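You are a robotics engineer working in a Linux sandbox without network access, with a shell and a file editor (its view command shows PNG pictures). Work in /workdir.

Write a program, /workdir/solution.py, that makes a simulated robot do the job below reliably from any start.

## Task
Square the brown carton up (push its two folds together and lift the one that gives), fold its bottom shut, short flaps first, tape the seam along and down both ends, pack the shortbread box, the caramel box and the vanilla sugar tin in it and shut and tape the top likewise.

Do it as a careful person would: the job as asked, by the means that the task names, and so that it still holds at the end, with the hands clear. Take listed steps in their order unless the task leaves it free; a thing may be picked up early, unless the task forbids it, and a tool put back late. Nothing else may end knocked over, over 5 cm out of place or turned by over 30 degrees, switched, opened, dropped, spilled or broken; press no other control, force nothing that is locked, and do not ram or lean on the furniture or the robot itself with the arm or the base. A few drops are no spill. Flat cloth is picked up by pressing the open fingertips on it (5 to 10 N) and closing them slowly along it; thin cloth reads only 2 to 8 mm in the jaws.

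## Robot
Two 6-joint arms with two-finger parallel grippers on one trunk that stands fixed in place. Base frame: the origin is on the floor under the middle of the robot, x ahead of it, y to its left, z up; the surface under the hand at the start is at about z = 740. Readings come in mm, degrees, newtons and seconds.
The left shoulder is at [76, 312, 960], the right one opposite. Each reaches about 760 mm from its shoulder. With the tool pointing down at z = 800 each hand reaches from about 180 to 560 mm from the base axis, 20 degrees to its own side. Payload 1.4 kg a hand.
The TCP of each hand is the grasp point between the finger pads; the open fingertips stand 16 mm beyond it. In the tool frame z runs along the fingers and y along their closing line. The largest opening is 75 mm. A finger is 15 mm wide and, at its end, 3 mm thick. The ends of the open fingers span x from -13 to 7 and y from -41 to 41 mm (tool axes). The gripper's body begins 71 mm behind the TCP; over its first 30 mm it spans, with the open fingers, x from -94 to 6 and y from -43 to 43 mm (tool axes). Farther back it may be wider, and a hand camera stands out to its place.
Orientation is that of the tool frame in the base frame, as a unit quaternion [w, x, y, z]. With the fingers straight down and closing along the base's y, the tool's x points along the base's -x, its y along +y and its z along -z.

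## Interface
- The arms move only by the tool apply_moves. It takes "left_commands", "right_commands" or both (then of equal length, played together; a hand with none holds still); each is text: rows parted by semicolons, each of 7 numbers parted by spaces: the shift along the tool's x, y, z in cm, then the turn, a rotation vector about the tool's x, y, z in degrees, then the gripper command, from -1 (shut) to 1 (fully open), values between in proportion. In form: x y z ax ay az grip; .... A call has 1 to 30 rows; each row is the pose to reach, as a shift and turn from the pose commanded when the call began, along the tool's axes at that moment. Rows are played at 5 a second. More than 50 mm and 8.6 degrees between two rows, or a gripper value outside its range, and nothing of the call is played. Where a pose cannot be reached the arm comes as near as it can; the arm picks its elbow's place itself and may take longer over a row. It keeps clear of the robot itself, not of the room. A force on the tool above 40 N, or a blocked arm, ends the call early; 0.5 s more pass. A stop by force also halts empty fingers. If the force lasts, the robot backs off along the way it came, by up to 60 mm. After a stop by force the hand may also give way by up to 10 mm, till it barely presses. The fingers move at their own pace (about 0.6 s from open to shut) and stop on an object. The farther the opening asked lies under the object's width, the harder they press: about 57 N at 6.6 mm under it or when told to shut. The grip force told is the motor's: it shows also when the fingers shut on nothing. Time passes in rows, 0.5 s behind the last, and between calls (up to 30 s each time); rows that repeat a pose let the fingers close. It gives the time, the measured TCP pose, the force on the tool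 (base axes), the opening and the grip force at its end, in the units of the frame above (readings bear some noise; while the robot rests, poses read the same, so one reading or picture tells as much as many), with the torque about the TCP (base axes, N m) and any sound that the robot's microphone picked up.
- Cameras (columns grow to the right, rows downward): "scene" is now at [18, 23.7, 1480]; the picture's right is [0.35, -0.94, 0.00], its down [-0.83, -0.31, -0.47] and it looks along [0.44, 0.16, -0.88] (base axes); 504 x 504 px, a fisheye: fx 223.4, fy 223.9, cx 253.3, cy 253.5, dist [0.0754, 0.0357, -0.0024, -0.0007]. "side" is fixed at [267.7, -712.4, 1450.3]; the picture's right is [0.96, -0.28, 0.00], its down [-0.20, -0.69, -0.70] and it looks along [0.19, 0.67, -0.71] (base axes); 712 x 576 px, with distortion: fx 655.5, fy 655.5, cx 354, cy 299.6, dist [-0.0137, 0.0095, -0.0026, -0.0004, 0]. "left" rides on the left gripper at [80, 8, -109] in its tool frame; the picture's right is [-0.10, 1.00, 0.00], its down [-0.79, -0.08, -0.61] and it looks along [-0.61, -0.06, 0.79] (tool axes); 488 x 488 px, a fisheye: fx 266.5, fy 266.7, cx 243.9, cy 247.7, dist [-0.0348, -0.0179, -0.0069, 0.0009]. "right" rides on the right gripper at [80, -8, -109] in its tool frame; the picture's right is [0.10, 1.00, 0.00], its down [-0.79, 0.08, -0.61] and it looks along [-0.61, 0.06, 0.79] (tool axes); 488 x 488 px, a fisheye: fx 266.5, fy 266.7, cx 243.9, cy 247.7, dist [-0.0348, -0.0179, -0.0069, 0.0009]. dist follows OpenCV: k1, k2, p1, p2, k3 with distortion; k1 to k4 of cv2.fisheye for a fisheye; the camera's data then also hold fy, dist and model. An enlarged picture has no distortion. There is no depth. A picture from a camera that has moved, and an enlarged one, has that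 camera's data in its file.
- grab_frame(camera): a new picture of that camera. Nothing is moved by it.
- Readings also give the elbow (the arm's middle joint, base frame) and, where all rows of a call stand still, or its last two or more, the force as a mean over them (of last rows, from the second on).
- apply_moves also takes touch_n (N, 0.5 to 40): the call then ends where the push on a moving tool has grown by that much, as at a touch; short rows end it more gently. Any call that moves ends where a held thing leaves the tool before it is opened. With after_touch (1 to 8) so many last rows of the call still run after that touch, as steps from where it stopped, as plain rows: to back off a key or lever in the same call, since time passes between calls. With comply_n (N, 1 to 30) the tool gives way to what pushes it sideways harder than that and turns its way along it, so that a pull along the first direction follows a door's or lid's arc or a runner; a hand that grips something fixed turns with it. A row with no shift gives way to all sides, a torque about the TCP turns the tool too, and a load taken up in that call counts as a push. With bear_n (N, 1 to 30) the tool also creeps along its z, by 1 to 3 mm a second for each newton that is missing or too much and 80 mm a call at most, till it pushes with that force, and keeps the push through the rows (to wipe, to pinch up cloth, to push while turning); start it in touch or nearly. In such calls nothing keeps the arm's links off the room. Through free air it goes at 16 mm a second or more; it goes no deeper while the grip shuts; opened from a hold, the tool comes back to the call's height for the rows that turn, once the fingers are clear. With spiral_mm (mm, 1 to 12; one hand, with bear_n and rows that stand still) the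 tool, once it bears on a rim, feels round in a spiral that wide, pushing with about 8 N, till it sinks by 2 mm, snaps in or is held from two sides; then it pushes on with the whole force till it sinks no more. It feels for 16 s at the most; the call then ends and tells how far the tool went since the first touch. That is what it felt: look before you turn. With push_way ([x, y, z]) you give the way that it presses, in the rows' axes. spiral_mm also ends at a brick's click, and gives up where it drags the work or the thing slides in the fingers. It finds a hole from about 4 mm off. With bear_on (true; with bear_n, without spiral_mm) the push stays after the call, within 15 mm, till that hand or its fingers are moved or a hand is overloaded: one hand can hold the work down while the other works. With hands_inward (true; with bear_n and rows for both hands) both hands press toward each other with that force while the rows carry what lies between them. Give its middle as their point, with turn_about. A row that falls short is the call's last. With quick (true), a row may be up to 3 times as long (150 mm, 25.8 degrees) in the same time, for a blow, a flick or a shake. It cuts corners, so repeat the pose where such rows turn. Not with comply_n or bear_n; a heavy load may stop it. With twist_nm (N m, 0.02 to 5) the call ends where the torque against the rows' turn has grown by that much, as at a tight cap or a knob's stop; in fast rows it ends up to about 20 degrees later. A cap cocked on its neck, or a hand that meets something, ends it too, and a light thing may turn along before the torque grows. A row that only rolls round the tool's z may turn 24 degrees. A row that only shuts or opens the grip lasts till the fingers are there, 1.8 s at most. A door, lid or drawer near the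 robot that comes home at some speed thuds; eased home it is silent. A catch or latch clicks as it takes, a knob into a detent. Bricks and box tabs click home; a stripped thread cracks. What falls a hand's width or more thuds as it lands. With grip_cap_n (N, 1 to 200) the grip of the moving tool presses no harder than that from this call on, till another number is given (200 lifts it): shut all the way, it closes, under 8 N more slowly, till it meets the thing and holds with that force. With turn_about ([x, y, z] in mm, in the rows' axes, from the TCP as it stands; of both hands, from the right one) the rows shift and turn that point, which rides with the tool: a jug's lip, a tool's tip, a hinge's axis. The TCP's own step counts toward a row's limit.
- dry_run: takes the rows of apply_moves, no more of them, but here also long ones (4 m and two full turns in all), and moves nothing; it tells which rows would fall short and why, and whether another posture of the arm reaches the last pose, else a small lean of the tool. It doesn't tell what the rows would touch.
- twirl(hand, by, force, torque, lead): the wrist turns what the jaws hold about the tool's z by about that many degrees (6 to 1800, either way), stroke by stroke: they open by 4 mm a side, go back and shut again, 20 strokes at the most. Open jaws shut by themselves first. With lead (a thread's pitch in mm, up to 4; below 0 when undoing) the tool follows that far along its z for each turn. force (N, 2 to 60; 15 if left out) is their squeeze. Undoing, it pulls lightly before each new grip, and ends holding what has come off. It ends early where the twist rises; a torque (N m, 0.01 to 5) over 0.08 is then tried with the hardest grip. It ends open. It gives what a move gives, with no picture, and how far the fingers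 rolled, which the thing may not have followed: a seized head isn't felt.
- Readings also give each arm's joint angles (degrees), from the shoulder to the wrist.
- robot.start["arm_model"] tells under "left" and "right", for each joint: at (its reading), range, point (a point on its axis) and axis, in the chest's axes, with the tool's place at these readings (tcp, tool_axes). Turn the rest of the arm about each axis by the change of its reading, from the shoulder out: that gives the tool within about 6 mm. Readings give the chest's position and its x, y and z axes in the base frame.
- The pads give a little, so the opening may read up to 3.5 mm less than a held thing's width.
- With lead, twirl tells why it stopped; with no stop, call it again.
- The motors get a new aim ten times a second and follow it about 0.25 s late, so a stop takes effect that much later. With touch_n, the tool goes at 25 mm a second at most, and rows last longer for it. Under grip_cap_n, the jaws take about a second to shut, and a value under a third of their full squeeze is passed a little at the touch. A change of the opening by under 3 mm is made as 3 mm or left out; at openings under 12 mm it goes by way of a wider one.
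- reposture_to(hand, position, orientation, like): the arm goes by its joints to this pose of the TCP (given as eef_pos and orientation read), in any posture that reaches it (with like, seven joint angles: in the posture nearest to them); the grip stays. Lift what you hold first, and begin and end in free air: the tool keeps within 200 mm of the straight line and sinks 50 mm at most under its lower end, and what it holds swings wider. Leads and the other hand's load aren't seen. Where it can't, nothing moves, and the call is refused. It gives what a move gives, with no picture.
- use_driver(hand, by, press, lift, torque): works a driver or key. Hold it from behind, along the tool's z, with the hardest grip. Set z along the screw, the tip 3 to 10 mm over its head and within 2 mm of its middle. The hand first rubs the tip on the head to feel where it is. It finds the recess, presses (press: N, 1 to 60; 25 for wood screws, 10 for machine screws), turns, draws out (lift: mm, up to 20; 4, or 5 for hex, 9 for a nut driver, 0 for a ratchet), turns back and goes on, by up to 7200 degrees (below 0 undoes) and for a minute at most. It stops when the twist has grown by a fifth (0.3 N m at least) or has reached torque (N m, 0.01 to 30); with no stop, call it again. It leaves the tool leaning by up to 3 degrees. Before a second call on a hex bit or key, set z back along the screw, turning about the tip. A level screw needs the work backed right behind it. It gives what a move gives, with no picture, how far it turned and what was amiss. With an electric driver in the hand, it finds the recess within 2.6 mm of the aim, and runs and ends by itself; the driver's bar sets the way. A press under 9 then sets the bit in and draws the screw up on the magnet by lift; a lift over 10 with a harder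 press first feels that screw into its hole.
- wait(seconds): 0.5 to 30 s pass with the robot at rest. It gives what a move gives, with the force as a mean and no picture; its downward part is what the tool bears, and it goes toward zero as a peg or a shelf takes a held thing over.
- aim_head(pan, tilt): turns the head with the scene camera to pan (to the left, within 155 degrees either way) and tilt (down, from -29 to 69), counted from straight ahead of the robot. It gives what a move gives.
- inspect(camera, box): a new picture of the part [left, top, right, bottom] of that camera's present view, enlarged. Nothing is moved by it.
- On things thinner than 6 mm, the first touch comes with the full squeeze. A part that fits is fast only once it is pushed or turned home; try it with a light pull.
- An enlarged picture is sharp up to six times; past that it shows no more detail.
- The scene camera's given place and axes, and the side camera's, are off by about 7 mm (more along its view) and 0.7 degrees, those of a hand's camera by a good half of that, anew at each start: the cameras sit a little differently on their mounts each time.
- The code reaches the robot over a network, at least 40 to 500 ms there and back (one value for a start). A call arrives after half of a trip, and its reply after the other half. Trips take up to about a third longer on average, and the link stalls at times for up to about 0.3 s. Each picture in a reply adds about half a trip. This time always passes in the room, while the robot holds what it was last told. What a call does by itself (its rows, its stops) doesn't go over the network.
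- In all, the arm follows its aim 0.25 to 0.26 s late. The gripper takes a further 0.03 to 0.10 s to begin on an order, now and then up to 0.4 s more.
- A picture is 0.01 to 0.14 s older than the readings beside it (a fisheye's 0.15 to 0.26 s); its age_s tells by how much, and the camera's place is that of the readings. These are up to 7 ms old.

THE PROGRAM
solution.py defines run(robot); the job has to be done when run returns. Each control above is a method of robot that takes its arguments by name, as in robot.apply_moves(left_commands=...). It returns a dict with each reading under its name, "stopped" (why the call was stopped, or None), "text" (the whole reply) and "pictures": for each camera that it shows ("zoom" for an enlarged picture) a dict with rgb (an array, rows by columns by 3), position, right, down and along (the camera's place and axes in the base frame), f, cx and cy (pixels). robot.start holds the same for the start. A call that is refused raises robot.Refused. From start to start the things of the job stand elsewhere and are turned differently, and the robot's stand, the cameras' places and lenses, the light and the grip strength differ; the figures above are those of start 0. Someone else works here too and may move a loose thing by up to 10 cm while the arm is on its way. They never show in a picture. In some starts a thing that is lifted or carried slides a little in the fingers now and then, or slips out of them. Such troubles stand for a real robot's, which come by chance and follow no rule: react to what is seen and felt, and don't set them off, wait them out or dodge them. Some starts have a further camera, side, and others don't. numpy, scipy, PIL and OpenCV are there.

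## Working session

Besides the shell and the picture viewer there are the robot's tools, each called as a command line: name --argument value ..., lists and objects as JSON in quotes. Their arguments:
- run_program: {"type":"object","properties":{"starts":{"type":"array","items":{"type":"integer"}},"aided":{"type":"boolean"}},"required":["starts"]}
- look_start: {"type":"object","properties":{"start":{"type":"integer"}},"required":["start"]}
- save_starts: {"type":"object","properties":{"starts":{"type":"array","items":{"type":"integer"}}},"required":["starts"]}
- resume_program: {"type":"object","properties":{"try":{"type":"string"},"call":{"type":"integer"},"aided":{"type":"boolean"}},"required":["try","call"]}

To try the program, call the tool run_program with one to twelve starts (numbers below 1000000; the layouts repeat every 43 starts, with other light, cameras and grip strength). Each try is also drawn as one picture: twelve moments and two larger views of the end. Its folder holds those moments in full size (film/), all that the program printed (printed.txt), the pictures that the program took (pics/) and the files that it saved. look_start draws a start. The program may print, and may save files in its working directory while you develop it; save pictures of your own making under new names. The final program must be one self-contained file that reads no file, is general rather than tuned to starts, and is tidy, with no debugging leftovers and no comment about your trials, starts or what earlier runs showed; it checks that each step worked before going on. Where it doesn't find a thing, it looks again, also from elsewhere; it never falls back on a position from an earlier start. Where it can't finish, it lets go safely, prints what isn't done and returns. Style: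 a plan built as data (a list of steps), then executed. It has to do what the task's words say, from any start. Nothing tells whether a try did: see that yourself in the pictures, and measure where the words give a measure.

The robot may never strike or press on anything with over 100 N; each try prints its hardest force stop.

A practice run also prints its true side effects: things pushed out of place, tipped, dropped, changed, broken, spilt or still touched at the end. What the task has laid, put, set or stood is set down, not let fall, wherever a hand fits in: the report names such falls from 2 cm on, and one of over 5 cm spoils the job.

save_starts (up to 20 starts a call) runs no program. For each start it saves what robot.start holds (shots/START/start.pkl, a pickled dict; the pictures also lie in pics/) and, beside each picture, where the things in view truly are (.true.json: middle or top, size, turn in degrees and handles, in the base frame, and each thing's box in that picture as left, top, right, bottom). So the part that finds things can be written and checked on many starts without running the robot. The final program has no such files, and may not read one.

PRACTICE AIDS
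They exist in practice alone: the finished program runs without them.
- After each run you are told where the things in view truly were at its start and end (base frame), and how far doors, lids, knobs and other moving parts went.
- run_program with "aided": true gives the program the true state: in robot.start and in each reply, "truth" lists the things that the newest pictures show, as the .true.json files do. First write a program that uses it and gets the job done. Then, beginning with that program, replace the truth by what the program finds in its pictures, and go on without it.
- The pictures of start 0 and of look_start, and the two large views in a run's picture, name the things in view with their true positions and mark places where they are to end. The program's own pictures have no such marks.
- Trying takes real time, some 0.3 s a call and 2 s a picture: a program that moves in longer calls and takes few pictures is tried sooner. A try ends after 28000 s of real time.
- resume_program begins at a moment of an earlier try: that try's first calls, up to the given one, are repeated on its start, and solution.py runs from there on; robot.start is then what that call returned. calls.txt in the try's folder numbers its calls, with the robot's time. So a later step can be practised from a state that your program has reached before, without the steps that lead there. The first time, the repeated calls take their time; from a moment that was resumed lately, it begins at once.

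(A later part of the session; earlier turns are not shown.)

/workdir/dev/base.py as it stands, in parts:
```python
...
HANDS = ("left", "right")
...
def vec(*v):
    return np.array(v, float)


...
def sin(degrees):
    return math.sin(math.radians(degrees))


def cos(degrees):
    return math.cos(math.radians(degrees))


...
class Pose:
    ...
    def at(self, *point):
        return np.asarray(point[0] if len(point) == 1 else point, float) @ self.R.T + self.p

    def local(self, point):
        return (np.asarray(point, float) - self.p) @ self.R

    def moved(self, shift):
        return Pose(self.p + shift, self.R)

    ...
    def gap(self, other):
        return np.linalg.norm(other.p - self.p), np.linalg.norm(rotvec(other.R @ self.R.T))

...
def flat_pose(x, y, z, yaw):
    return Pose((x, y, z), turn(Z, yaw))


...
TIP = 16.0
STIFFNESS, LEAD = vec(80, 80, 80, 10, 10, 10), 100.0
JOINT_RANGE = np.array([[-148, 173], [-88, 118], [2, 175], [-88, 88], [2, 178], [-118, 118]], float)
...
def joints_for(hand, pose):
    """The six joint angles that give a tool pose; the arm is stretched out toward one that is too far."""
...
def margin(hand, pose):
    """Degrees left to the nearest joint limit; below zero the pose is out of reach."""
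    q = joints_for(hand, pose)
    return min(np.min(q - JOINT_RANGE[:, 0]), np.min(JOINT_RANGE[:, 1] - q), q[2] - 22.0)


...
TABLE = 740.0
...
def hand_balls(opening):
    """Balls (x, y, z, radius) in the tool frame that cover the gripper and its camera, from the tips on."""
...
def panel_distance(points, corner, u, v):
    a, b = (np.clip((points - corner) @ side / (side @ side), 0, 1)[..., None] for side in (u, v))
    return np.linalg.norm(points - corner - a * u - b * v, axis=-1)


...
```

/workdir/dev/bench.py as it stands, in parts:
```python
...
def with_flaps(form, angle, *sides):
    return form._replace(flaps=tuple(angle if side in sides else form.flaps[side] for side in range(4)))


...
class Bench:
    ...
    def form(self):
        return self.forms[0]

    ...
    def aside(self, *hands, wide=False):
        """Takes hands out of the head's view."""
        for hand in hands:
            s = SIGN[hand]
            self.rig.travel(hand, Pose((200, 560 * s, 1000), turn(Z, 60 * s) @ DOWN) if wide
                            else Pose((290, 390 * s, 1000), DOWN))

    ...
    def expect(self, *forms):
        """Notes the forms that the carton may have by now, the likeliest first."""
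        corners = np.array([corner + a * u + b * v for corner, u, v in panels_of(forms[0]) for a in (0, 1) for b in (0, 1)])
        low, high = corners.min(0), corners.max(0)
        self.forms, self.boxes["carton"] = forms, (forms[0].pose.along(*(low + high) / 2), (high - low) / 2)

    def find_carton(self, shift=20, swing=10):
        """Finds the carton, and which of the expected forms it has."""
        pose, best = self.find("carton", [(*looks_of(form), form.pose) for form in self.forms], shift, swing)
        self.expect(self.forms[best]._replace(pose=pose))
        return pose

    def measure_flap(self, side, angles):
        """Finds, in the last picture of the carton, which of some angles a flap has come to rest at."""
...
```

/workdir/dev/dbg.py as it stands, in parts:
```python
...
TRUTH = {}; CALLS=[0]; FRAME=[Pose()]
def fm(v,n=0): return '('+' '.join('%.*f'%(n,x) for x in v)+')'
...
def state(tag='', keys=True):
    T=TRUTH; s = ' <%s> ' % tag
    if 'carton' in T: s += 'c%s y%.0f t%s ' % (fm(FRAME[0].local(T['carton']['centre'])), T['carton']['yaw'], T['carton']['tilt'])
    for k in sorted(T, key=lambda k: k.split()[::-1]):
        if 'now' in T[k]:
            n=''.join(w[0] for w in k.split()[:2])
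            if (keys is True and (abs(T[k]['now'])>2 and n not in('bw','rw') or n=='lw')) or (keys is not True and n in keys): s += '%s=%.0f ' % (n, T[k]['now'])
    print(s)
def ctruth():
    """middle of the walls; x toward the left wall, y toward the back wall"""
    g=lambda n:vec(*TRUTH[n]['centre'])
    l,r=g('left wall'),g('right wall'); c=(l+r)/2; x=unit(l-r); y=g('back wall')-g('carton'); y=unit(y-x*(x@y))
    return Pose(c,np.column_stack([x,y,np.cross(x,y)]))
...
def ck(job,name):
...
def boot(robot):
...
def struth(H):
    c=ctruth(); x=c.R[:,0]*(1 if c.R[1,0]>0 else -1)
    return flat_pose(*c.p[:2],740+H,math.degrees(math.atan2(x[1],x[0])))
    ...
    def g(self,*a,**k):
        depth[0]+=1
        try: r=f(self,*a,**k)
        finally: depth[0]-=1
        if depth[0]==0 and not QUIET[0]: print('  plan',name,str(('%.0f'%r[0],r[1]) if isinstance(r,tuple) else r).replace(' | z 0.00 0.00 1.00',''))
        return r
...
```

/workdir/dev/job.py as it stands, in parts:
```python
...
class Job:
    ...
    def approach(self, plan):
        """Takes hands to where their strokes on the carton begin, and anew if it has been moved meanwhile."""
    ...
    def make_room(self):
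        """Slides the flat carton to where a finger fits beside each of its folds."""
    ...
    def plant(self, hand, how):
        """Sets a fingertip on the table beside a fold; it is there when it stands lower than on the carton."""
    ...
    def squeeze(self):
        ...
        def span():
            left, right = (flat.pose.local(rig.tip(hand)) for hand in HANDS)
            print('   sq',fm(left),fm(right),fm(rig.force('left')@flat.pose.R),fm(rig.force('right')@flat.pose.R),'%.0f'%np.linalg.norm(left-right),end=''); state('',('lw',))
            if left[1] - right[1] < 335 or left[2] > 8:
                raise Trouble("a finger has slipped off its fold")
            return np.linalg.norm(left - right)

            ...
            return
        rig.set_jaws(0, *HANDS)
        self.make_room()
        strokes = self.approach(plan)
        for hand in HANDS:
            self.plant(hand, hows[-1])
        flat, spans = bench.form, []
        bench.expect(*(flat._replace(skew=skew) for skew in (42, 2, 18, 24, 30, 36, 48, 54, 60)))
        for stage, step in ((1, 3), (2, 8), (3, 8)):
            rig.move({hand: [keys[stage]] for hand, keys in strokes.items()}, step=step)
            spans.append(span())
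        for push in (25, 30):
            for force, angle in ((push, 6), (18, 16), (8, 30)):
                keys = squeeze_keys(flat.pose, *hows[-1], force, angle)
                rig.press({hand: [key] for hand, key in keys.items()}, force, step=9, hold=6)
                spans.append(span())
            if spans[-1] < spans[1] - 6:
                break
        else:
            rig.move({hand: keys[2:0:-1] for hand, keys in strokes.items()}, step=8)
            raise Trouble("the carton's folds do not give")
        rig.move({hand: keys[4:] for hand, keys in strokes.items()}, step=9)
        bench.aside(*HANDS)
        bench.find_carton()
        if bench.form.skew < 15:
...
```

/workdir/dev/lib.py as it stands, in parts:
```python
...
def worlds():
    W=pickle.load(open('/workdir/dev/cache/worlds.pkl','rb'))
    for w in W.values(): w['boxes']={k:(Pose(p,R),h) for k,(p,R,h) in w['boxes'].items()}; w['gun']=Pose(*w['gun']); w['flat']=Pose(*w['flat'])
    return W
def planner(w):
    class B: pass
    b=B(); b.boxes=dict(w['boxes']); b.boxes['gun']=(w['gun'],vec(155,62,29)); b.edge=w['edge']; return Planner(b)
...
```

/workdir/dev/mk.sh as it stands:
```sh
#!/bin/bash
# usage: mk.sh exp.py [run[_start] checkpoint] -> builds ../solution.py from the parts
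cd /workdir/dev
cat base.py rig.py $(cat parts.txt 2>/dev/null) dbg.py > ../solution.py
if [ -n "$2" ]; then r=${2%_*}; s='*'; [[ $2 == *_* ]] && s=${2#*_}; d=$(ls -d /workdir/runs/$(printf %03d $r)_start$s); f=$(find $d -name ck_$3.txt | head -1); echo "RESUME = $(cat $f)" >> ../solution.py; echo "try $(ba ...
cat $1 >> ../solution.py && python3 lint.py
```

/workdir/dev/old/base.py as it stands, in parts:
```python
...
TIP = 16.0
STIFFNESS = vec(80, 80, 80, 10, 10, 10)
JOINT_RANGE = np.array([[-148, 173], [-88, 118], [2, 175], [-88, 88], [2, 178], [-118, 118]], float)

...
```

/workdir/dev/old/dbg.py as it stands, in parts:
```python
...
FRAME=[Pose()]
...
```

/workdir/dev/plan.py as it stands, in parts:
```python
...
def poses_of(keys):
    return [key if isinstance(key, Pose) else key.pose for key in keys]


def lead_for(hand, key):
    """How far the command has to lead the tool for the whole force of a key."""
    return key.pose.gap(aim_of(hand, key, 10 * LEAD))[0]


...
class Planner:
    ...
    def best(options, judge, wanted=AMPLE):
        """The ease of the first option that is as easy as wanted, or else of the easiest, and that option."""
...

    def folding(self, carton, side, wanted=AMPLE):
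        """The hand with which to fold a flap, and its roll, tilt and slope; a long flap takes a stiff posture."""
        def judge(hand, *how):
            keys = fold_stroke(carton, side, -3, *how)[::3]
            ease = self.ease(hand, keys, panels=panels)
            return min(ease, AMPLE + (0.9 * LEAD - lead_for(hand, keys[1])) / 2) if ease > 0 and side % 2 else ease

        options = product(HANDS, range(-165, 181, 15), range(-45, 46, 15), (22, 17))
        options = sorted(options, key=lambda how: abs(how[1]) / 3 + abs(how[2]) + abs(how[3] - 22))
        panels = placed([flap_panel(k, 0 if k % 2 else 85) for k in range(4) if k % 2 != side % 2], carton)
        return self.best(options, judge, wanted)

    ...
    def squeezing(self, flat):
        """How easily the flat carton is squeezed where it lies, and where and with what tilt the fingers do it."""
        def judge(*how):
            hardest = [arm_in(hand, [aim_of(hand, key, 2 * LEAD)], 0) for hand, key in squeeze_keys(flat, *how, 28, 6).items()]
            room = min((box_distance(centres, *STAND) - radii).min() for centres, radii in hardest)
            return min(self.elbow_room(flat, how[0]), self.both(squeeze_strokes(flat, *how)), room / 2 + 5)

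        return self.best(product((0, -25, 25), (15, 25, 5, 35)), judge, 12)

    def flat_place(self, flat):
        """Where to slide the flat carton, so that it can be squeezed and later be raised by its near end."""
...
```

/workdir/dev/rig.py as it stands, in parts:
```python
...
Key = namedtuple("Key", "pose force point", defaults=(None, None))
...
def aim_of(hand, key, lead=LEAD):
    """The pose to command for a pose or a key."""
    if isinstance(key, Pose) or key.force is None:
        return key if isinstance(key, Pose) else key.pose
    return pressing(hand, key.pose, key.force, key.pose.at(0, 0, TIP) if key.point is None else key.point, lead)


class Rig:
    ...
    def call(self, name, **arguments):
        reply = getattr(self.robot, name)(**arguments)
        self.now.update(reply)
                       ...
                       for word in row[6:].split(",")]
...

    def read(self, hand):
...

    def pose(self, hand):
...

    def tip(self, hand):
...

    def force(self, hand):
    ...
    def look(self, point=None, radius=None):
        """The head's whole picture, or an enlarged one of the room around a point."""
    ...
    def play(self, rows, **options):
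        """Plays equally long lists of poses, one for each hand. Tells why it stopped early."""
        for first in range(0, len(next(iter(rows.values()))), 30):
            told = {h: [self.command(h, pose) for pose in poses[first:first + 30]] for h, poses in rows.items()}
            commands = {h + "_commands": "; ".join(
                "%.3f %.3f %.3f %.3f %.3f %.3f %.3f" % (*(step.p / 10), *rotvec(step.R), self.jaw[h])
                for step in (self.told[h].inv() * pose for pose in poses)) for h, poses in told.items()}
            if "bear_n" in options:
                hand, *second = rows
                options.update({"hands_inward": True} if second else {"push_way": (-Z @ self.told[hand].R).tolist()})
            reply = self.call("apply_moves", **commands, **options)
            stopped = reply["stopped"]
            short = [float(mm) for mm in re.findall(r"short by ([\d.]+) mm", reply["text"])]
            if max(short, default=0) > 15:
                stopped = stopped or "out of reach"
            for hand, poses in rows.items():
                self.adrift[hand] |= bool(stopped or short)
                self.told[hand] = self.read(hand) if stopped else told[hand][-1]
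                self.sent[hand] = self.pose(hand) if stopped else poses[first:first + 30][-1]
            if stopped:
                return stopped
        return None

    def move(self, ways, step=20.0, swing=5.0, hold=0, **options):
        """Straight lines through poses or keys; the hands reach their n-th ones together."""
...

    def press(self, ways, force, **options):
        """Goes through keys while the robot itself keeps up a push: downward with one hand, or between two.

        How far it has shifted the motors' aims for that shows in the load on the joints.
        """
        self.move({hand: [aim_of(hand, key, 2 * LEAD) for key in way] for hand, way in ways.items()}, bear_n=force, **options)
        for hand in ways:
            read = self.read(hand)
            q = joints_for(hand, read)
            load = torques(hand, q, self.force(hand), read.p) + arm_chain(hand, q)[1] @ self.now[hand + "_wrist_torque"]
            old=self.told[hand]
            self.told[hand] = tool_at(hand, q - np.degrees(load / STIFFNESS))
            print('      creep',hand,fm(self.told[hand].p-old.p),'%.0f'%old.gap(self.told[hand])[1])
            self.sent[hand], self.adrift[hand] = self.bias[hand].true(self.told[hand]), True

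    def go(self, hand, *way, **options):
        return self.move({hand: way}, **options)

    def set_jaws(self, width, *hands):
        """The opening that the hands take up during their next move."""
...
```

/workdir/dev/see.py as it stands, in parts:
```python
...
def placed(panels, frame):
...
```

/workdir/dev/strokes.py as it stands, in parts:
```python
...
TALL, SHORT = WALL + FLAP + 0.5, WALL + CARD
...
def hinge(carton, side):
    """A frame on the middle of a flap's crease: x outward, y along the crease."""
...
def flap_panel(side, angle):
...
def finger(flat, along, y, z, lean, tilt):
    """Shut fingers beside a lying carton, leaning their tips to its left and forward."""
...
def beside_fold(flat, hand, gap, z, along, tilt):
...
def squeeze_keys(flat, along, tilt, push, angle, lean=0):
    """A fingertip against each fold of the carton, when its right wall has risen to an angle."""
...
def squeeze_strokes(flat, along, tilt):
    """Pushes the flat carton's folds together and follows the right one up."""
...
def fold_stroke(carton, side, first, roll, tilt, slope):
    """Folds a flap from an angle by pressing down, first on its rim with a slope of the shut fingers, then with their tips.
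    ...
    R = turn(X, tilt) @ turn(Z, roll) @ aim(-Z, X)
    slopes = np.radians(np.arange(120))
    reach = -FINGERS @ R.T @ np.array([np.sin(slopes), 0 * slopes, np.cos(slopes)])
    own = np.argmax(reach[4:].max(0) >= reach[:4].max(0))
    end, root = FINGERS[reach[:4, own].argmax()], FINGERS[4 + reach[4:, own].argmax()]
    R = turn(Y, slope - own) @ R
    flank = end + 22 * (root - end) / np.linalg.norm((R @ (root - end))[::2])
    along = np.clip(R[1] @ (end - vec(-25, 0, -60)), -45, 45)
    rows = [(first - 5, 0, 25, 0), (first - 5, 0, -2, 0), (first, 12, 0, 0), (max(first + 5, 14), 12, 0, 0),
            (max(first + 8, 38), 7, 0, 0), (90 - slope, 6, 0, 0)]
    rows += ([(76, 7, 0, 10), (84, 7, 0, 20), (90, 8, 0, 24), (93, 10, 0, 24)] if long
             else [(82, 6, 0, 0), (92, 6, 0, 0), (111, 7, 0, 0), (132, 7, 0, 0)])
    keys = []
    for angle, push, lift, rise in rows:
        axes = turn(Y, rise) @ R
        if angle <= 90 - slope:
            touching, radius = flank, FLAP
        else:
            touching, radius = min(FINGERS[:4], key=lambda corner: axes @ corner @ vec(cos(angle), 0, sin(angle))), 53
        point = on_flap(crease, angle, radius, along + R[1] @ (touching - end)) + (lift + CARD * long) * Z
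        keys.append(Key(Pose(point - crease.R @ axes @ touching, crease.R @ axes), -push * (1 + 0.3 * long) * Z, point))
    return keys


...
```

```bash
cd /workdir/dev; cat > e.py <<'EOF'
def sk(flat,along,tilt,push,angle,ll,rl,down):
    y, z = -112 - 152 * cos(angle), (152 - angle / 4) * sin(angle)
    return {"left": Key(finger(flat, along, 111 + angle / 20, 0, ll - angle / 12, tilt), -push * flat.R[:, 1] - (3 + push / 6) * down * Z),
            "right": Key(finger(flat, along, y, z, rl, tilt), push * flat.R[:, 1] - max(0, 2 - angle) * Z)}
def run(robot):
    job=boot(robot); rig,bench=job.rig,job.bench; QUIET[0]=True; hows=[]
    rig.set_jaws(0,*HANDS); job.make_room()
    def plan(flat):
        hows.append(job.planner.squeezing(flat)[1]); return squeeze_strokes(flat,*hows[-1])
    first=True
    for ll,rl,down in ((-22,0,1),(-14,0,1),(-8,0,1),(-22,7,1),(-14,7,1),(-22,-7,1),(-27,0,1),(-22,0,1)):
        strokes=job.approach(plan); flat=bench.carton; FRAME[0]=flat; how=hows[-1]
        if first:
            for hand in HANDS: job.plant(hand,how)
        else:
            for hand in HANDS: rig.go(hand,beside_fold(flat,hand,9,22,*how),step=15); rig.go(hand,Key(beside_fold(flat,hand,9,-4,*how),-4*Z),step=6,hold=1)
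        first=False; out='## %d %d %s:'%(ll,rl,how)
        try:
            for push,angle,step in ((3,0,3),(9,1,8),(13,4,8),(16,6,8),(19,6,8),(22,6,8),(25,6,8)):
                keys=sk(flat,*how,push,angle,ll,rl,down)
                rig.move({h:[aim_of(h,k,135)] for h,k in keys.items()},step=step,hold=1)
                L,R=(flat.local(rig.tip(h)) for h in HANDS)
                if push>9: out+=' [%.0f/%.0f z%.0f,%.0f lw%.0f]'%(rig.force('left')@flat.R[:,1],-rig.force('right')@flat.R[:,1],L[2],R[2],TRUTH['left wall']['now'])
                if TRUTH['left wall']['now']>4: break
                if L[1]-R[1]<345: out+=' SLIP'; break
            keys=sk(flat,*how,3,0,ll,rl,down); rig.move({h:[k] for h,k in keys.items()},step=8)
        except Trouble as t: out+=' '+str(t)[:80]
        print(out)
        rig.move({h:[beside_fold(flat,h,12,2,*how),beside_fold(flat,h,12,50,*how)] for h in HANDS},step=12)
        bench.expect(bench.form._replace(skew=2))
EOF
./mk.sh e.py 92_2 2; ls ../runs/092_start0/ ../runs/092_start0/* | grep ck_
```

```text
try 092_start2 call 84
built
../runs/092_start0/ck_1.txt
../runs/092_start0/ck_2.txt
../runs/092_start0/ck_3.txt
../runs/092_start0/ck_4.txt
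../runs/092_start0/ck_5.txt
../runs/092_start0/ck_6.txt
../runs/092_start0/ck_7.txt
../runs/092_start0/ck_8.txt
../runs/092_start0/ck_9.txt
ck_1.txt
ck_2.txt
ck_3.txt
ck_4.txt
ck_5.txt
ck_6.txt
ck_7.txt
ck_8.txt
ck_9.txt
```

resume_program --try "092_start2" --call 84 --aided true

```text
start 2: the program ran to its end; ended at 512 s after 145 calls; force stops 1, the hardest at 40 N; side effects: none; picture: runs/106_start2/film.png
truly, at the start (base frame, mm): brown carton middle [352.0, -149.0, 742.0], turned -92.0 degrees; shortbread box middle [535.0, 68.0, 769.0], turned 85.0 degrees; brown carton inside top [307.0, -147.0, 818.0], turned -92.0 degrees; caramel box middle [430.0, 73.0, 766.0], turned 90.0 degrees; vanilla sugar tin middle [325.0, 89.0, 768.0], turned 94.0 degrees; brown carton left bottom flap middle [268.0, -110.0, 748.0], turned to 0.0 degrees (shut 90.0, open 0.0); brown carton front bottom flap middle [263.0, -145.0, 742.0], turned to 0.0 degrees (shut 90.0, open 0.0); brown carton left wall middle [353.0, -114.0, 748.0], turned to 2.0 degrees (shut 90.0, open 0.0); brown carton back bottom flap middle [257.0, -295.0, 751.0], turned to 0.0 degrees (shut 90.0, open 0.0); brown carton back wall middle [345.0, -299.0, 751.0], turned to 178.0 degrees (shut 90.0, open 0.0); brown carton left top flap middle [438.0, -117.0, 748.0], turned to 0.0 degrees (shut 90.0, open 0.0); brown carton front top flap middle [441.0, -153.0, 742.0], turned to 0.0 degrees (shut 90.0, open 0.0); brown carton back top flap middle [434.0, -302.0, 751.0], turned to 0.0 degrees (shut 90.0, open 0.0); sweets board middle [430.0, 73.0, 744.0], turned 90.0 degrees; red tape gun middle [343.0, -512.0, 778.0], turned 4.0 degrees
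truly, at the end (base frame, mm): brown carton middle [403.0, -140.0, 742.0], turned -88.0 degrees; shortbread box middle [535.0, 68.0, 769.0], turned 85.0 degrees; brown carton inside top [358.0, -142.0, 818.0], turned -88.0 degrees; caramel box middle [430.0, 74.0, 766.0], turned 90.0 degrees; vanilla sugar tin middle [326.0, 89.0, 768.0], turned 94.0 degrees; sweets board middle [430.0, 74.0, 744.0], turned 90.0 degrees; brown carton left wall middle [401.0, -105.0, 748.0], turned to 2.0 degrees (shut 90.0, open 0.0); brown carton right wall middle [409.0, -326.0, 744.0], turned to 2.0 degrees (shut 90.0, open 0.0); red tape gun middle [343.0, -512.0, 778.0], turned 4.0 degrees; brown carton left top flap middle [486.0, -102.0, 748.0], turned to 0.0 degrees (shut 90.0, open 0.0); tape board middle [355.0, -514.0, 744.0], turned -91.0 degrees; brown carton back wall middle [408.0, -290.0, 751.0], turned to 178.0 degrees (shut 90.0, open 0.0); brown carton left bottom flap middle [316.0, -108.0, 748.0], turned to -0.0 degrees (shut 90.0, open 0.0); brown carton right bottom flap middle [324.0, -328.0, 744.0], turned to 0.1 degrees (shut 90.0, open 0.0); brown carton back top flap middle [497.0, -287.0, 751.0], turned to 0.0 degrees (shut 90.0, open 0.0); brown carton front top flap middle [491.0, -137.0, 742.0], turned to 0.0 degrees (shut 90.0, open 0.0)
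truly, parts that move: brown carton left bottom flap turns from 90 (shut) to 0 (open) degrees: 0 at the start, 0 to 0 on the way, -0 at the end; brown carton front bottom flap turns from 90 (shut) to 0 (open) degrees: 0 at the start, 0 to 0.5 on the way, 0.4 at the end; brown carton left wall turns from 90 (shut) to 0 (open) degrees: 2 at the start, 2 to 8.6 on the way, 2 at the end; brown carton back bottom flap turns from 90 (shut) to 0 (open) degrees: 0 at the start, 0 to 0 on the way, 0 at the end; brown carton back wall turns from 90 (shut) to 0 (open) degrees: 178 at the start, 171.4 to 178 on the way, 178 at the end; brown carton left top flap turns from 90 (shut) to 0 (open) degrees: 0 at the start, 0 to 0 on the way, 0 at the end; brown carton front top flap turns from 90 (shut) to 0 (open) degrees: 0 at the start, 0 to 0.1 on the way, 0 at the end; brown carton back top flap turns from 90 (shut) to 0 (open) degrees: 0 at the start, 0 to 0 on the way, 0 at the end
   plant left 8 739.3 732.6
   plant right 8 739.0 731.1
## -22 0 (0, 25): [13/13 z2,7 lw2] [16/15 z2,14 lw2] [18/19 z3,15 lw2] [22/22 z3,15 lw2] [21/23 z3,16 lw2]
   !stop 131 stopped in row 10 (left hand): the force on the tool passed its limit 
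        L(-8 121 0) F(-0 1 2) R(-8 -269 0) F(-1 -1 0) <> c(3 -0 2) y-89 t0 lw=2 
## -14 0 (0, 25): a move was stopped: stopped in row 10 (left hand): the force on the tool passed 
## -8 0 (0, 25): [12/14 z1,8 lw2] [15/16 z1,14 lw2] [17/20 z2,15 lw2] [18/22 z2,16 lw2] [19/24 z2,16 lw2]
## -22 7 (0, 25): [14/11 z2,7 lw2] [16/16 z2,13 lw2] [18/18 z2,15 lw2] [21/21 z3,15 lw2] [22/23 z3,16 lw2]
## -14 7 (0, 25): [15/12 z1,7 lw2] [16/16 z2,14 lw2] [19/18 z2,15 lw2] [21/22 z2,16 lw2] [19/22 z2,16 lw2]
## -22 -7 (0, 15): [12/13 z1,7 lw2] [14/17 z1,13 lw2] [17/19 z2,14 lw2] [21/21 z2,16 lw9]
## -27 0 (0, 15): [14/13 z1,8 lw2] [14/16 z1,14 lw2] [18/19 z2,15 lw8]
## -22 0 (25, 15): [13/13 z0,7 lw2] [16/15 z1,12 lw2] [19/19 z1,14 lw2] [20/22 z2,15 lw8]
```

```bash
cd /workdir/dev; ./mk.sh e.py 92_0 2
```

```text
try 092_start0 call 84
built
```

```bash
cd /workdir/dev; python3 - <<'EOF'
s=open('e.py').read()
s=s.replace("for ll,rl,down in ((-22,0,1),(-14,0,1),(-8,0,1),(-22,7,1),(-14,7,1),(-22,-7,1),(-27,0,1),(-22,0,1)):","for ll,rl,down,tl,tr in ((-22,0,1,15,15),(-22,0,1,25,25),(-22,0,1,5,5),(-27,0,1,5,5),(-27,0,1,15,15),(-27,0,1,25,25),(-22,0,1,25,10),(-22,0,1,10,25),(-27,-7,1,10,10),(-22,0,1,-5,-5)):")
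s=s.replace("def sk(flat,along,tilt,","def sk(flat,along,tl,tr,").replace("ll - angle / 12, tilt)","ll - angle / 12, tl)").replace("rl, tilt), push","rl, tr), push")
s=s.replace("how=hows[-1]\n","how=(hows[-1][0],tl,tr); HH={'left':(how[0],tl),'right':(how[0],tr)}\n")
s=s.replace("job.plant(hand,how)","job.plant(hand,HH[hand])").replace("9,22,*how)","9,22,*HH[hand])").replace("9,-4,*how)","9,-4,*HH[hand])").replace("12,2,*how)","12,2,*HH[h])").replace("12,50,*how)","12,50,*HH[h])")
s=s.replace("if push>9:","if push>13:")
open('e.py','w').write(s)
EOF
./mk.sh e.py 92_0 2
```

```text
try 092_start0 call 84
built
```

resume_program --try "092_start0" --call 84 --aided true

```text
start 0: the program ran to its end; ended at 484 s after 164 calls; force stops 0; side effects: none; picture: runs/107_start0/film.png
truly, at the start (base frame, mm): brown carton middle [430.0, -99.0, 742.0], turned -92.0 degrees; shortbread box middle [607.0, 149.0, 769.0], turned 58.0 degrees; brown carton inside top [385.0, -97.0, 818.0], turned -92.0 degrees; caramel box middle [517.0, 203.0, 766.0], turned 62.0 degrees; vanilla sugar tin middle [431.0, 266.0, 768.0], turned 66.0 degrees; brown carton front bottom flap middle [341.0, -95.0, 742.0], turned to 0.0 degrees (shut 90.0, open 0.0); brown carton left bottom flap middle [346.0, -60.0, 748.0], turned to 0.0 degrees (shut 90.0, open 0.0); brown carton back bottom flap middle [334.0, -245.0, 751.0], turned to 0.0 degrees (shut 90.0, open 0.0); brown carton left wall middle [431.0, -64.0, 748.0], turned to 2.0 degrees (shut 90.0, open 0.0); brown carton right bottom flap middle [337.0, -280.0, 744.0], turned to -0.0 degrees (shut 90.0, open 0.0); brown carton back wall middle [423.0, -249.0, 751.0], turned to 178.0 degrees (shut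 90.0, open 0.0); brown carton right wall middle [421.0, -284.0, 744.0], turned to 2.0 degrees (shut 90.0, open 0.0); brown carton left top flap middle [516.0, -67.0, 748.0], turned to 0.0 degrees (shut 90.0, open 0.0); brown carton front top flap middle [518.0, -103.0, 742.0], turned to 0.0 degrees (shut 90.0, open 0.0); brown carton back top flap middle [512.0, -252.0, 751.0], turned to 0.0 degrees (shut 90.0, open 0.0); brown carton right top flap middle [506.0, -287.0, 744.0], turned to -0.0 degrees (shut 90.0, open 0.0)
truly, at the end (base frame, mm): brown carton middle [442.0, -139.0, 742.0], turned -93.0 degrees; shortbread box middle [607.0, 149.0, 769.0], turned 58.0 degrees; brown carton inside top [397.0, -136.0, 818.0], turned -93.0 degrees; caramel box middle [517.0, 203.0, 766.0], turned 62.0 degrees; vanilla sugar tin middle [431.0, 266.0, 768.0], turned 66.0 degrees; brown carton left wall middle [444.0, -104.0, 748.0], turned to 2.0 degrees (shut 90.0, open 0.0); brown carton right wall middle [431.0, -324.0, 744.0], turned to 2.0 degrees (shut 90.0, open 0.0); brown carton right top flap middle [516.0, -329.0, 744.0], turned to -0.0 degrees (shut 90.0, open 0.0); brown carton left top flap middle [529.0, -109.0, 748.0], turned to 0.0 degrees (shut 90.0, open 0.0); brown carton back wall middle [433.0, -289.0, 751.0], turned to 178.0 degrees (shut 90.0, open 0.0); brown carton left bottom flap middle [359.0, -99.0, 748.0], turned to 0.0 degrees (shut 90.0, open 0.0); brown carton right bottom flap middle [346.0, -319.0, 744.0], turned to 0.0 degrees (shut 90.0, open 0.0); brown carton back top flap middle [522.0, -294.0, 751.0], turned to 0.0 degrees (shut 90.0, open 0.0); brown carton back bottom flap middle [344.0, -283.0, 751.0], turned to 0.0 degrees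 (shut 90.0, open 0.0); brown carton front top flap middle [531.0, -144.0, 742.0], turned to 0.1 degrees (shut 90.0, open 0.0); brown carton front bottom flap middle [353.0, -134.0, 742.0], turned to 0.3 degrees (shut 90.0, open 0.0)
truly, parts that move: brown carton front bottom flap turns from 90 (shut) to 0 (open) degrees: 0 at the start, 0 to 0.3 on the way, 0.3 at the end; brown carton left bottom flap turns from 90 (shut) to 0 (open) degrees: 0 at the start, 0 to 0 on the way, 0 at the end; brown carton back bottom flap turns from 90 (shut) to 0 (open) degrees: 0 at the start, 0 to 0 on the way, 0 at the end; brown carton left wall turns from 90 (shut) to 0 (open) degrees: 2 at the start, 2 to 8 on the way, 2 at the end; brown carton right bottom flap turns from 90 (shut) to 0 (open) degrees: -0 at the start, -0 to -0 on the way, 0 at the end; brown carton back wall turns from 90 (shut) to 0 (open) degrees: 178 at the start, 172 to 178 on the way, 178 at the end; brown carton right wall turns from 90 (shut) to 0 (open) degrees: 2 at the start, 2 to 8 on the way, 2 at the end; brown carton left top flap turns from 90 (shut) to 0 (open) degrees: 0 at the start, 0 to 0 on the way, 0 at the end
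   plant left 8 743.4 736.8
   plant right 8 744.8 737.4
## -22 0 (0, 15, 15): [15/16 z2,14 lw2] [17/19 z2,15 lw8]
## -22 0 (0, 25, 25): [15/17 z2,13 lw2] [18/20 z3,14 lw2] [21/21 z3,15 lw2] [23/24 z4,15 lw2]
## -22 0 (0, 5, 5): [13/16 z0,15 lw2] [17/18 z1,15 lw8]
## -27 0 (0, 5, 5): [14/16 z1,13 lw2] [18/18 z1,15 lw8]
## -27 0 (0, 15, 15): [15/16 z2,14 lw2] [18/19 z2,14 lw7]
## -27 0 (0, 25, 25): [14/15 z3,13 lw2] [19/19 z3,14 lw2] [20/22 z3,14 lw2] [24/25 z4,15 lw2]
## -22 0 (0, 25, 10): [16/17 z2,12 lw2] [18/19 z3,14 lw2] [21/22 z3,15 lw2] [25/25 z4,16 lw2]
## -22 0 (0, 10, 25): [15/16 z1,12 lw6]
## -27 -7 (0, 10, 10): [15/16 z2,13 lw2] [18/18 z2,14 lw8]
## -22 0 (0, -5, -5): [16/15 z0,13 lw2] [20/18 z0,15 lw8]
```

```bash
cd /workdir/dev; python3 - <<'EOF'
s=open('rig.py').read()
a=s.index("    def press(self"); b=s.index("    def go(self")
s=s[:a]+s[b:]
a=s.index('            if "bear_n" in options:'); b=s.index('            reply = self.call("apply_moves"')
s=s[:a]+s[b:]
open('rig.py','w').write(s)
s=open('job.py').read()
old=s[s.index("        for stage, step in ((1, 3), (2, 8), (3, 8)):"):s.index("            if spans[-1] < spans[1] - 6:")]
new='''        for stage, step in ((1, 3), (2, 8)):
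            rig.move({hand: [keys[stage]] for hand, keys in strokes.items()}, step=step)
            spans.append(span())
        for push in (21, 25):
            for force, angle in ((14, 4), (push, 6), (18, 16), (8, 30)):
                keys = squeeze_keys(flat.pose, *hows[-1], force, angle)
                rig.move({hand: [aim_of(hand, key, SIDEWAYS_LEAD)] for hand, key in keys.items()}, step=8, hold=2)
                spans.append(span())
'''
s=s.replace(old,new)
open('job.py','w').write(s)
s=open('base.py').read()
s=s.replace("STIFFNESS, LEAD = vec(80, 80, 80, 10, 10, 10), 100.0","STIFFNESS = vec(80, 80, 80, 10, 10, 10)\nLEAD, SIDEWAYS_LEAD = 100.0, 135.0")
open('base.py','w').write(s)
s=open('plan.py').read()
s=s.replace("aim_of(hand, key, 2 * LEAD)], 0) for hand, key in squeeze_keys(flat, *how, 28, 6).items()]","aim_of(hand, key, SIDEWAYS_LEAD)], 0) for hand, key in squeeze_keys(flat, *how, 25, 6).items()]")
s=s.replace("return self.best(product((0, -25, 25), (15, 25, 5, 35)), judge, 12)","return self.best(((along, tilt) for tilt in (8, 0, 14) for along in (0, -25, 25)), judge, 10)")
open('plan.py','w').write(s)
EOF
cat > t.py <<'EOF'
from lib import *
for n,w in worlds().items():
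    P=planner(w); t=time.time(); f=w['flat']; g=P.flat_place(f)
    e,how=P.squeezing(g)
    print(n,'from',np.round([*f.p[:2],f.yaw]),'to',np.round([*g.p[:2],g.yaw]),'%.0f'%e,how,'%.1fs'%(time.time()-t))
c=flat_pose(450,-150,TABLE+TALL,130)
for wanted in (7,10,12): print(P.folding(c,2,wanted))
EOF
python3 t.py
```

```text
0 from [430. -99.  -2.] to [430. -99.  -2.] 14 (0, 8) 0.3s
1 from [507.  -4.  -9.] to [507.  -4.  -9.] 4 (-25, 8) 0.4s
2 from [ 352. -149.   -2.] to [ 381. -137.    6.] 6 (-25, 8) 0.7s
4 from [ 493. -157.   11.] to [ 493. -157.   11.] 14 (-25, 8) 0.3s
5 from [456.  -8.   5.] to [456.  -8.   5.] 6 (25, 8) 0.6s
6 from [ 470. -106.    8.] to [ 470. -106.    8.] 3 (25, 8) 0.8s
7 from [426.  -4.  -6.] to [426.  -4.  -6.] 14 (0, 8) 0.3s
9 from [ 302. -102.   13.] to [ 370. -100.    5.] 6 (0, 8) 0.5s
13 from [ 491. -152.    6.] to [ 491. -140.    6.] 11 (0, 8) 0.4s
14 from [395.  -8. -12.] to [395.  -8. -12.] 14 (0, 8) 0.3s
16 from [ 498. -105.    0.] to [ 498. -105.    0.] 14 (0, 8) 0.3s
(np.float64(11.995549301197045), ('right', -15, 15, 22))
(np.float64(11.995549301197045), ('right', -15, 15, 22))
(np.float64(13.961143058465098), ('right', -165, 15, 22))
```

```bash
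cd /workdir/dev; sed -i 's/def folding(self, carton, side, wanted=AMPLE):/def folding(self, carton, side, wanted=10):/' plan.py; cat > t.py <<'EOF'
from lib import *
w=worlds()[0]; P=planner(w)
c=flat_pose(450,-150,TABLE+TALL,130)
balls=hand_balls(0)
for side,hows in ((1,[(15,45,22),(0,45,22),(45,45,22),(75,45,22)]),(3,[(60,15,22),(75,15,22),(90,30,22),(150,45,22),(165,45,22)])):
  for how in hows:
    keys=fold_stroke(c,side,-3,*how)
    opp=placed([flap_panel(4-side,-5 if side==1 else 45)],c)[0]
    print(side,how,'opp',[int((panel_distance(k.pose.at(balls[:,:3]),*opp)-balls[:,3]).min()) for k in keys],'lead',[int(lead_for('right',k)) for k in keys[2:]],'along %.0f'%hinge(c,side).local(keys[3].point)[1], 'm',[int(margin('right',k.pose)) for k in keys[::3]])
EOF
python3 t.py
```

```text
1 (15, 45, 22) opp [112, 102, 97, 76, 44, 15, 22, 22, 26, 25] lead [54, 56, 35, 31, 40, 42, 49, 62] along 20 m [19, 22, 40, 45]
1 (0, 45, 22) opp [105, 96, 91, 69, 38, 10, 17, 15, 19, 19] lead [54, 56, 35, 31, 39, 40, 46, 58] along 27 m [12, 15, 31, 45]
1 (45, 45, 22) opp [123, 116, 110, 88, 58, 27, 36, 43, 47, 46] lead [53, 55, 34, 31, 44, 47, 55, 69] along -12 m [31, 35, 44, 46]
1 (75, 45, 22) opp [142, 136, 130, 108, 78, 52, 51, 57, 59, 59] lead [58, 60, 37, 33, 47, 49, 57, 72] along -14 m [32, 36, 37, 38]
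3 (60, 15, 22) opp [77, 56, 55, 38, 13, -12, -8, -11, -11, -13] lead [85, 82, 45, 37, 41, 35, 38, 48] along 19 m [20, 22, 25, 12]
3 (75, 15, 22) opp [77, 55, 53, 41, 15, -16, -18, -13, -11, -10] lead [91, 87, 48, 39, 44, 38, 41, 52] along 14 m [35, 36, 40, 23]
3 (90, 30, 22) opp [86, 69, 66, 47, 17, -17, -15, -9, -6, -7] lead [79, 75, 41, 33, 42, 40, 45, 56] along -15 m [23, 32, 30, 14]
3 (150, 45, 22) opp [30, 4, 8, 19, 27, -9, -5, 0, 4, 4] lead [81, 77, 42, 34, 44, 43, 49, 61] along 12 m [23, 23, 27, 14]
3 (165, 45, 22) opp [3, -23, -18, -4, 6, -9, -5, 0, 3, 3] lead [82, 77, 42, 34, 43, 42, 47, 59] along 10 m [21, 20, 24, 22]
```

```bash
cd /workdir/dev; python3 - <<'EOF'
s=open('strokes.py').read()
old=s[s.index("    rows = [(first - 5, 0, 25, 0)"):s.index("    keys = []\n    for angle, push, lift, rise in rows:")]
new='''    angles = [first - 5, first - 5, first, max(first + 5, 14), max(first + 8, 38), 90 - slope]
    if long:
        rows = zip(angles + [76, 84, 90, 93], (0, 0, 16, 16, 14, 12, 12, 13, 13, 15), [25, -2] + [0] * 8, [0] * 6 + [10, 20, 24, 24])
    else:
        rows = zip(angles + [82, 92, 111, 132], (0, 0, 12, 12, 7, 6, 6, 6, 7, 7), [25, -2] + [0] * 8, [0] * 10)
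'''
s=s.replace(old,new).replace("-push * (1 + 0.3 * long) * Z, point))","-push * Z, point))")
open('strokes.py','w').write(s)
EOF
cat > e.py <<'EOF'
def try_fold(job,side,pics=False):
    rig,bench=job.rig,job.bench
    hand,*how=job.planner.folding(bench.carton,side)[1]; rig.set_jaws(0,hand)
    keys=job.approach(lambda c:{hand:fold_stroke(c,side,min(bench.form.flaps[side],50),*how)})[hand]
    H=hinge(bench.carton,side); c0=ctruth(); name=['left','front','right','back'][side]+' bottom flap'
    print('##',side,hand,how,'q',fm(joints_for(hand,keys[2].pose)))
    for i,k in enumerate(keys[1:],1):
        rig.go(hand,k,step=(7,8,6)[min(i-1,2)])
        P=rig.pose(hand); pt=P.at(k.pose.local(k.point)); c=ctruth()
        print('  k%d want%s at%s F%s flap %.0f carton%s tilt %.0f'%(i,fm(H.local(k.point)),fm(H.local(pt)),fm(rig.force(hand)@H.R),TRUTH[name]['now'],fm((c.p-c0.p)@H.R),c.gap(c0)[1]))
    globals()['side'](rig,k.point,300)
    rig.call('wait',seconds=25); rig.look(); state()
    rig.go(hand, *poses_of(keys[7:3:-1]), keys[4].pose.moved(45 * Z), step=12)
    print('  rest',TRUTH[name]['now'],fm((ctruth().p-c0.p)@H.R))
    bench.expect(with_flaps(bench.form._replace(pose=struth(bench.form.size)),TRUTH[name]['now'],side)); bench.aside(hand)
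    bench.find_carton(); print('measured',bench.measure_flap(side, range(-12, 112, 3))); state()
def run(robot):
    job=boot(robot); QUIET[0]=True
    try_fold(job,1); try_fold(job,3); ck(job,'9')
EOF
./mk.sh e.py 92_0 7
```

```text
try 092_start0 call 145
built
```

resume_program --try "092_start0" --call 145 --aided true

```text
start 0: the program ran to its end; ended at 500 s after 35 calls; force stops 0; side effects: none; picture: runs/108_start0/film.png
truly, at the start (base frame, mm): brown carton middle [430.0, -99.0, 742.0], turned -92.0 degrees; shortbread box middle [607.0, 149.0, 769.0], turned 58.0 degrees; brown carton inside top [385.0, -97.0, 818.0], turned -92.0 degrees; caramel box middle [517.0, 203.0, 766.0], turned 62.0 degrees; vanilla sugar tin middle [431.0, 266.0, 768.0], turned 66.0 degrees; brown carton front bottom flap middle [341.0, -95.0, 742.0], turned to 0.0 degrees (shut 90.0, open 0.0); brown carton left bottom flap middle [346.0, -60.0, 748.0], turned to 0.0 degrees (shut 90.0, open 0.0); brown carton back bottom flap middle [334.0, -245.0, 751.0], turned to 0.0 degrees (shut 90.0, open 0.0); brown carton left wall middle [431.0, -64.0, 748.0], turned to 2.0 degrees (shut 90.0, open 0.0); brown carton right bottom flap middle [337.0, -280.0, 744.0], turned to -0.0 degrees (shut 90.0, open 0.0); brown carton back wall middle [423.0, -249.0, 751.0], turned to 178.0 degrees (shut 90.0, open 0.0); brown carton right wall middle [421.0, -284.0, 744.0], turned to 2.0 degrees (shut 90.0, open 0.0); brown carton left top flap middle [516.0, -67.0, 748.0], turned to 0.0 degrees (shut 90.0, open 0.0); brown carton front top flap middle [518.0, -103.0, 742.0], turned to 0.0 degrees (shut 90.0, open 0.0); brown carton back top flap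 middle [512.0, -252.0, 751.0], turned to 0.0 degrees (shut 90.0, open 0.0); brown carton right top flap middle [506.0, -287.0, 744.0], turned to -0.0 degrees (shut 90.0, open 0.0)
truly, at the end (base frame, mm): brown carton middle [404.0, -189.0, 866.0], turned -48.0 degrees; shortbread box middle [607.0, 149.0, 769.0], turned 58.0 degrees; brown carton inside top [461.0, -138.0, 911.0], turned -48.0 degrees; caramel box middle [517.0, 203.0, 766.0], turned 62.0 degrees; vanilla sugar tin middle [431.0, 266.0, 768.0], turned 66.0 degrees; brown carton front bottom flap middle [427.0, -169.0, 940.0], turned to 53.2 degrees (shut 90.0, open 0.0); brown carton right bottom flap middle [511.0, -193.0, 915.0], turned to 87.6 degrees (shut 90.0, open 0.0); brown carton front top flap middle [405.0, -188.0, 778.0], turned to 2.1 degrees (shut 90.0, open 0.0); brown carton right wall middle [536.0, -222.0, 866.0], turned to 89.4 degrees (shut 90.0, open 0.0); brown carton left bottom flap middle [412.0, -84.0, 915.0], turned to 87.6 degrees (shut 90.0, open 0.0); brown carton back bottom flap middle [496.0, -108.0, 940.0], turned to 53.1 degrees (shut 90.0, open 0.0); red tape gun middle [486.0, -567.0, 778.0], turned -7.0 degrees; brown carton right top flap middle [536.0, -222.0, 782.0], turned to 0.0 degrees (shut 90.0, open 0.0); brown carton left wall middle [387.0, -55.0, 866.0], turned to 89.4 degrees (shut 90.0, open 0.0); tape board middle [497.0, -571.0, 744.0], turned -102.0 degrees; sweets board middle [517.0, 203.0, 744.0], turned 62.0 degrees
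truly, parts that move: brown carton front bottom flap turns from 90 (shut) to 0 (open) degrees: 0 at the start, -1.3 to 90.3 on the way, 53.2 at the end; brown carton left bottom flap turns from 90 (shut) to 0 (open) degrees: 0 at the start, 0 to 90 on the way, 87.6 at the end; brown carton back bottom flap turns from 90 (shut) to 0 (open) degrees: 0 at the start, -12.9 to 90.3 on the way, 53.1 at the end; brown carton left wall turns from 90 (shut) to 0 (open) degrees: 2 at the start, 2 to 89.4 on the way, 89.4 at the end; brown carton right bottom flap turns from 90 (shut) to 0 (open) degrees: -0 at the start, -0 to 90 on the way, 87.6 at the end; brown carton back wall turns from 90 (shut) to 0 (open) degrees: 178 at the start, 90.6 to 178 on the way, 90.6 at the end; brown carton right wall turns from 90 (shut) to 0 (open) degrees: 2 at the start, 2 to 89.4 on the way, 89.4 at the end; brown carton left top flap turns from 90 (shut) to 0 (open) degrees: 0 at the start, 0 to 0 on the way, -0 at the end
## 1 right [0, 45, 22] q (32 21 88 72 136 -11)
  k1 want(9 28 75) at(9 28 77) F(-0 -0 1) flap -1 carton(0 0 0) tilt 0
  k2 want(2 28 78) at(5 24 70) F(2 1 13) flap 0 carton(0 0 0) tilt 0
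  k3 want(-19 28 76) at(-9 24 69) F(4 -1 14) flap 9 carton(-2 -1 0) tilt 0
  k4 want(-47 27 62) at(-35 24 62) F(2 -1 12) flap 27 carton(-6 -1 0) tilt 0
  k5 want(-70 27 31) at(-58 23 17) F(5 -0 8) flap 74 carton(-3 -1 0) tilt 0
  k6 want(-52 45 16) at(-39 40 -1) F(0 0 10) flap 90 carton(-3 -1 0) tilt 0
  k7 want(-53 45 9) at(-31 41 -2) F(2 -2 12) flap 90 carton(-5 -1 0) tilt 0
  k8 want(-54 45 3) at(-30 42 -2) F(1 -3 15) flap 90 carton(-6 -1 0) tilt 0
  k9 want(-54 45 0) at(-32 41 -3) F(2 -2 17) flap 90 carton(-7 -1 0) tilt 0
 <> c(392 -186 866) y-50 t90 bb=-9 fb=90 lb=90 rb=90 bt=7 ft=-4 lw=88 
  rest 53.1 (-22 3 0)
measured 54
 <> c(407 -181 866) y-48 t90 bb=-9 fb=53 lb=89 rb=85 lw=87 
## 3 right [60, 15, 17] q (18 36 65 54 63 97)
  k1 want(17 18 74) at(17 18 74) F(3 -1 1) flap -9 carton(-0 -0 0) tilt 0
  k2 want(10 18 77) at(12 16 67) F(1 0 13) flap -13 carton(-8 -0 0) tilt 0
  k3 want(-18 18 76) at(-11 16 69) F(3 -1 14) flap 2 carton(-11 -1 0) tilt 0
  k4 want(-46 18 62) at(-62 16 35) F(1 1 8) flap 60 carton(-1 -3 0) tilt 0
  k5 want(-72 18 25) at(-67 17 20) F(2 -1 10) flap 70 carton(-6 -3 0) tilt 0
  k6 want(-51 38 16) at(-49 36 6) F(1 2 8) flap 82 carton(-8 -2 0) tilt 0
  k7 want(-53 38 9) at(-50 35 -0) F(2 1 8) flap 90 carton(-8 -3 0) tilt 0
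  k8 want(-53 38 3) at(-49 36 -0) F(-1 1 10) flap 90 carton(-8 -2 0) tilt 0
  k9 want(-53 35 0) at(-45 33 -0) F(4 -1 15) flap 90 carton(-8 -3 0) tilt 0
 <> c(404 -190 866) y-48 t90 bb=90 fb=61 lb=90 rb=90 bt=-3 ft=6 lw=89 
  rest 53.1 (-8 -2 0)
measured 54
 <> c(404 -189 866) y-48 t90 bb=53 fb=53 lb=88 rb=88 ft=2 lw=89
```

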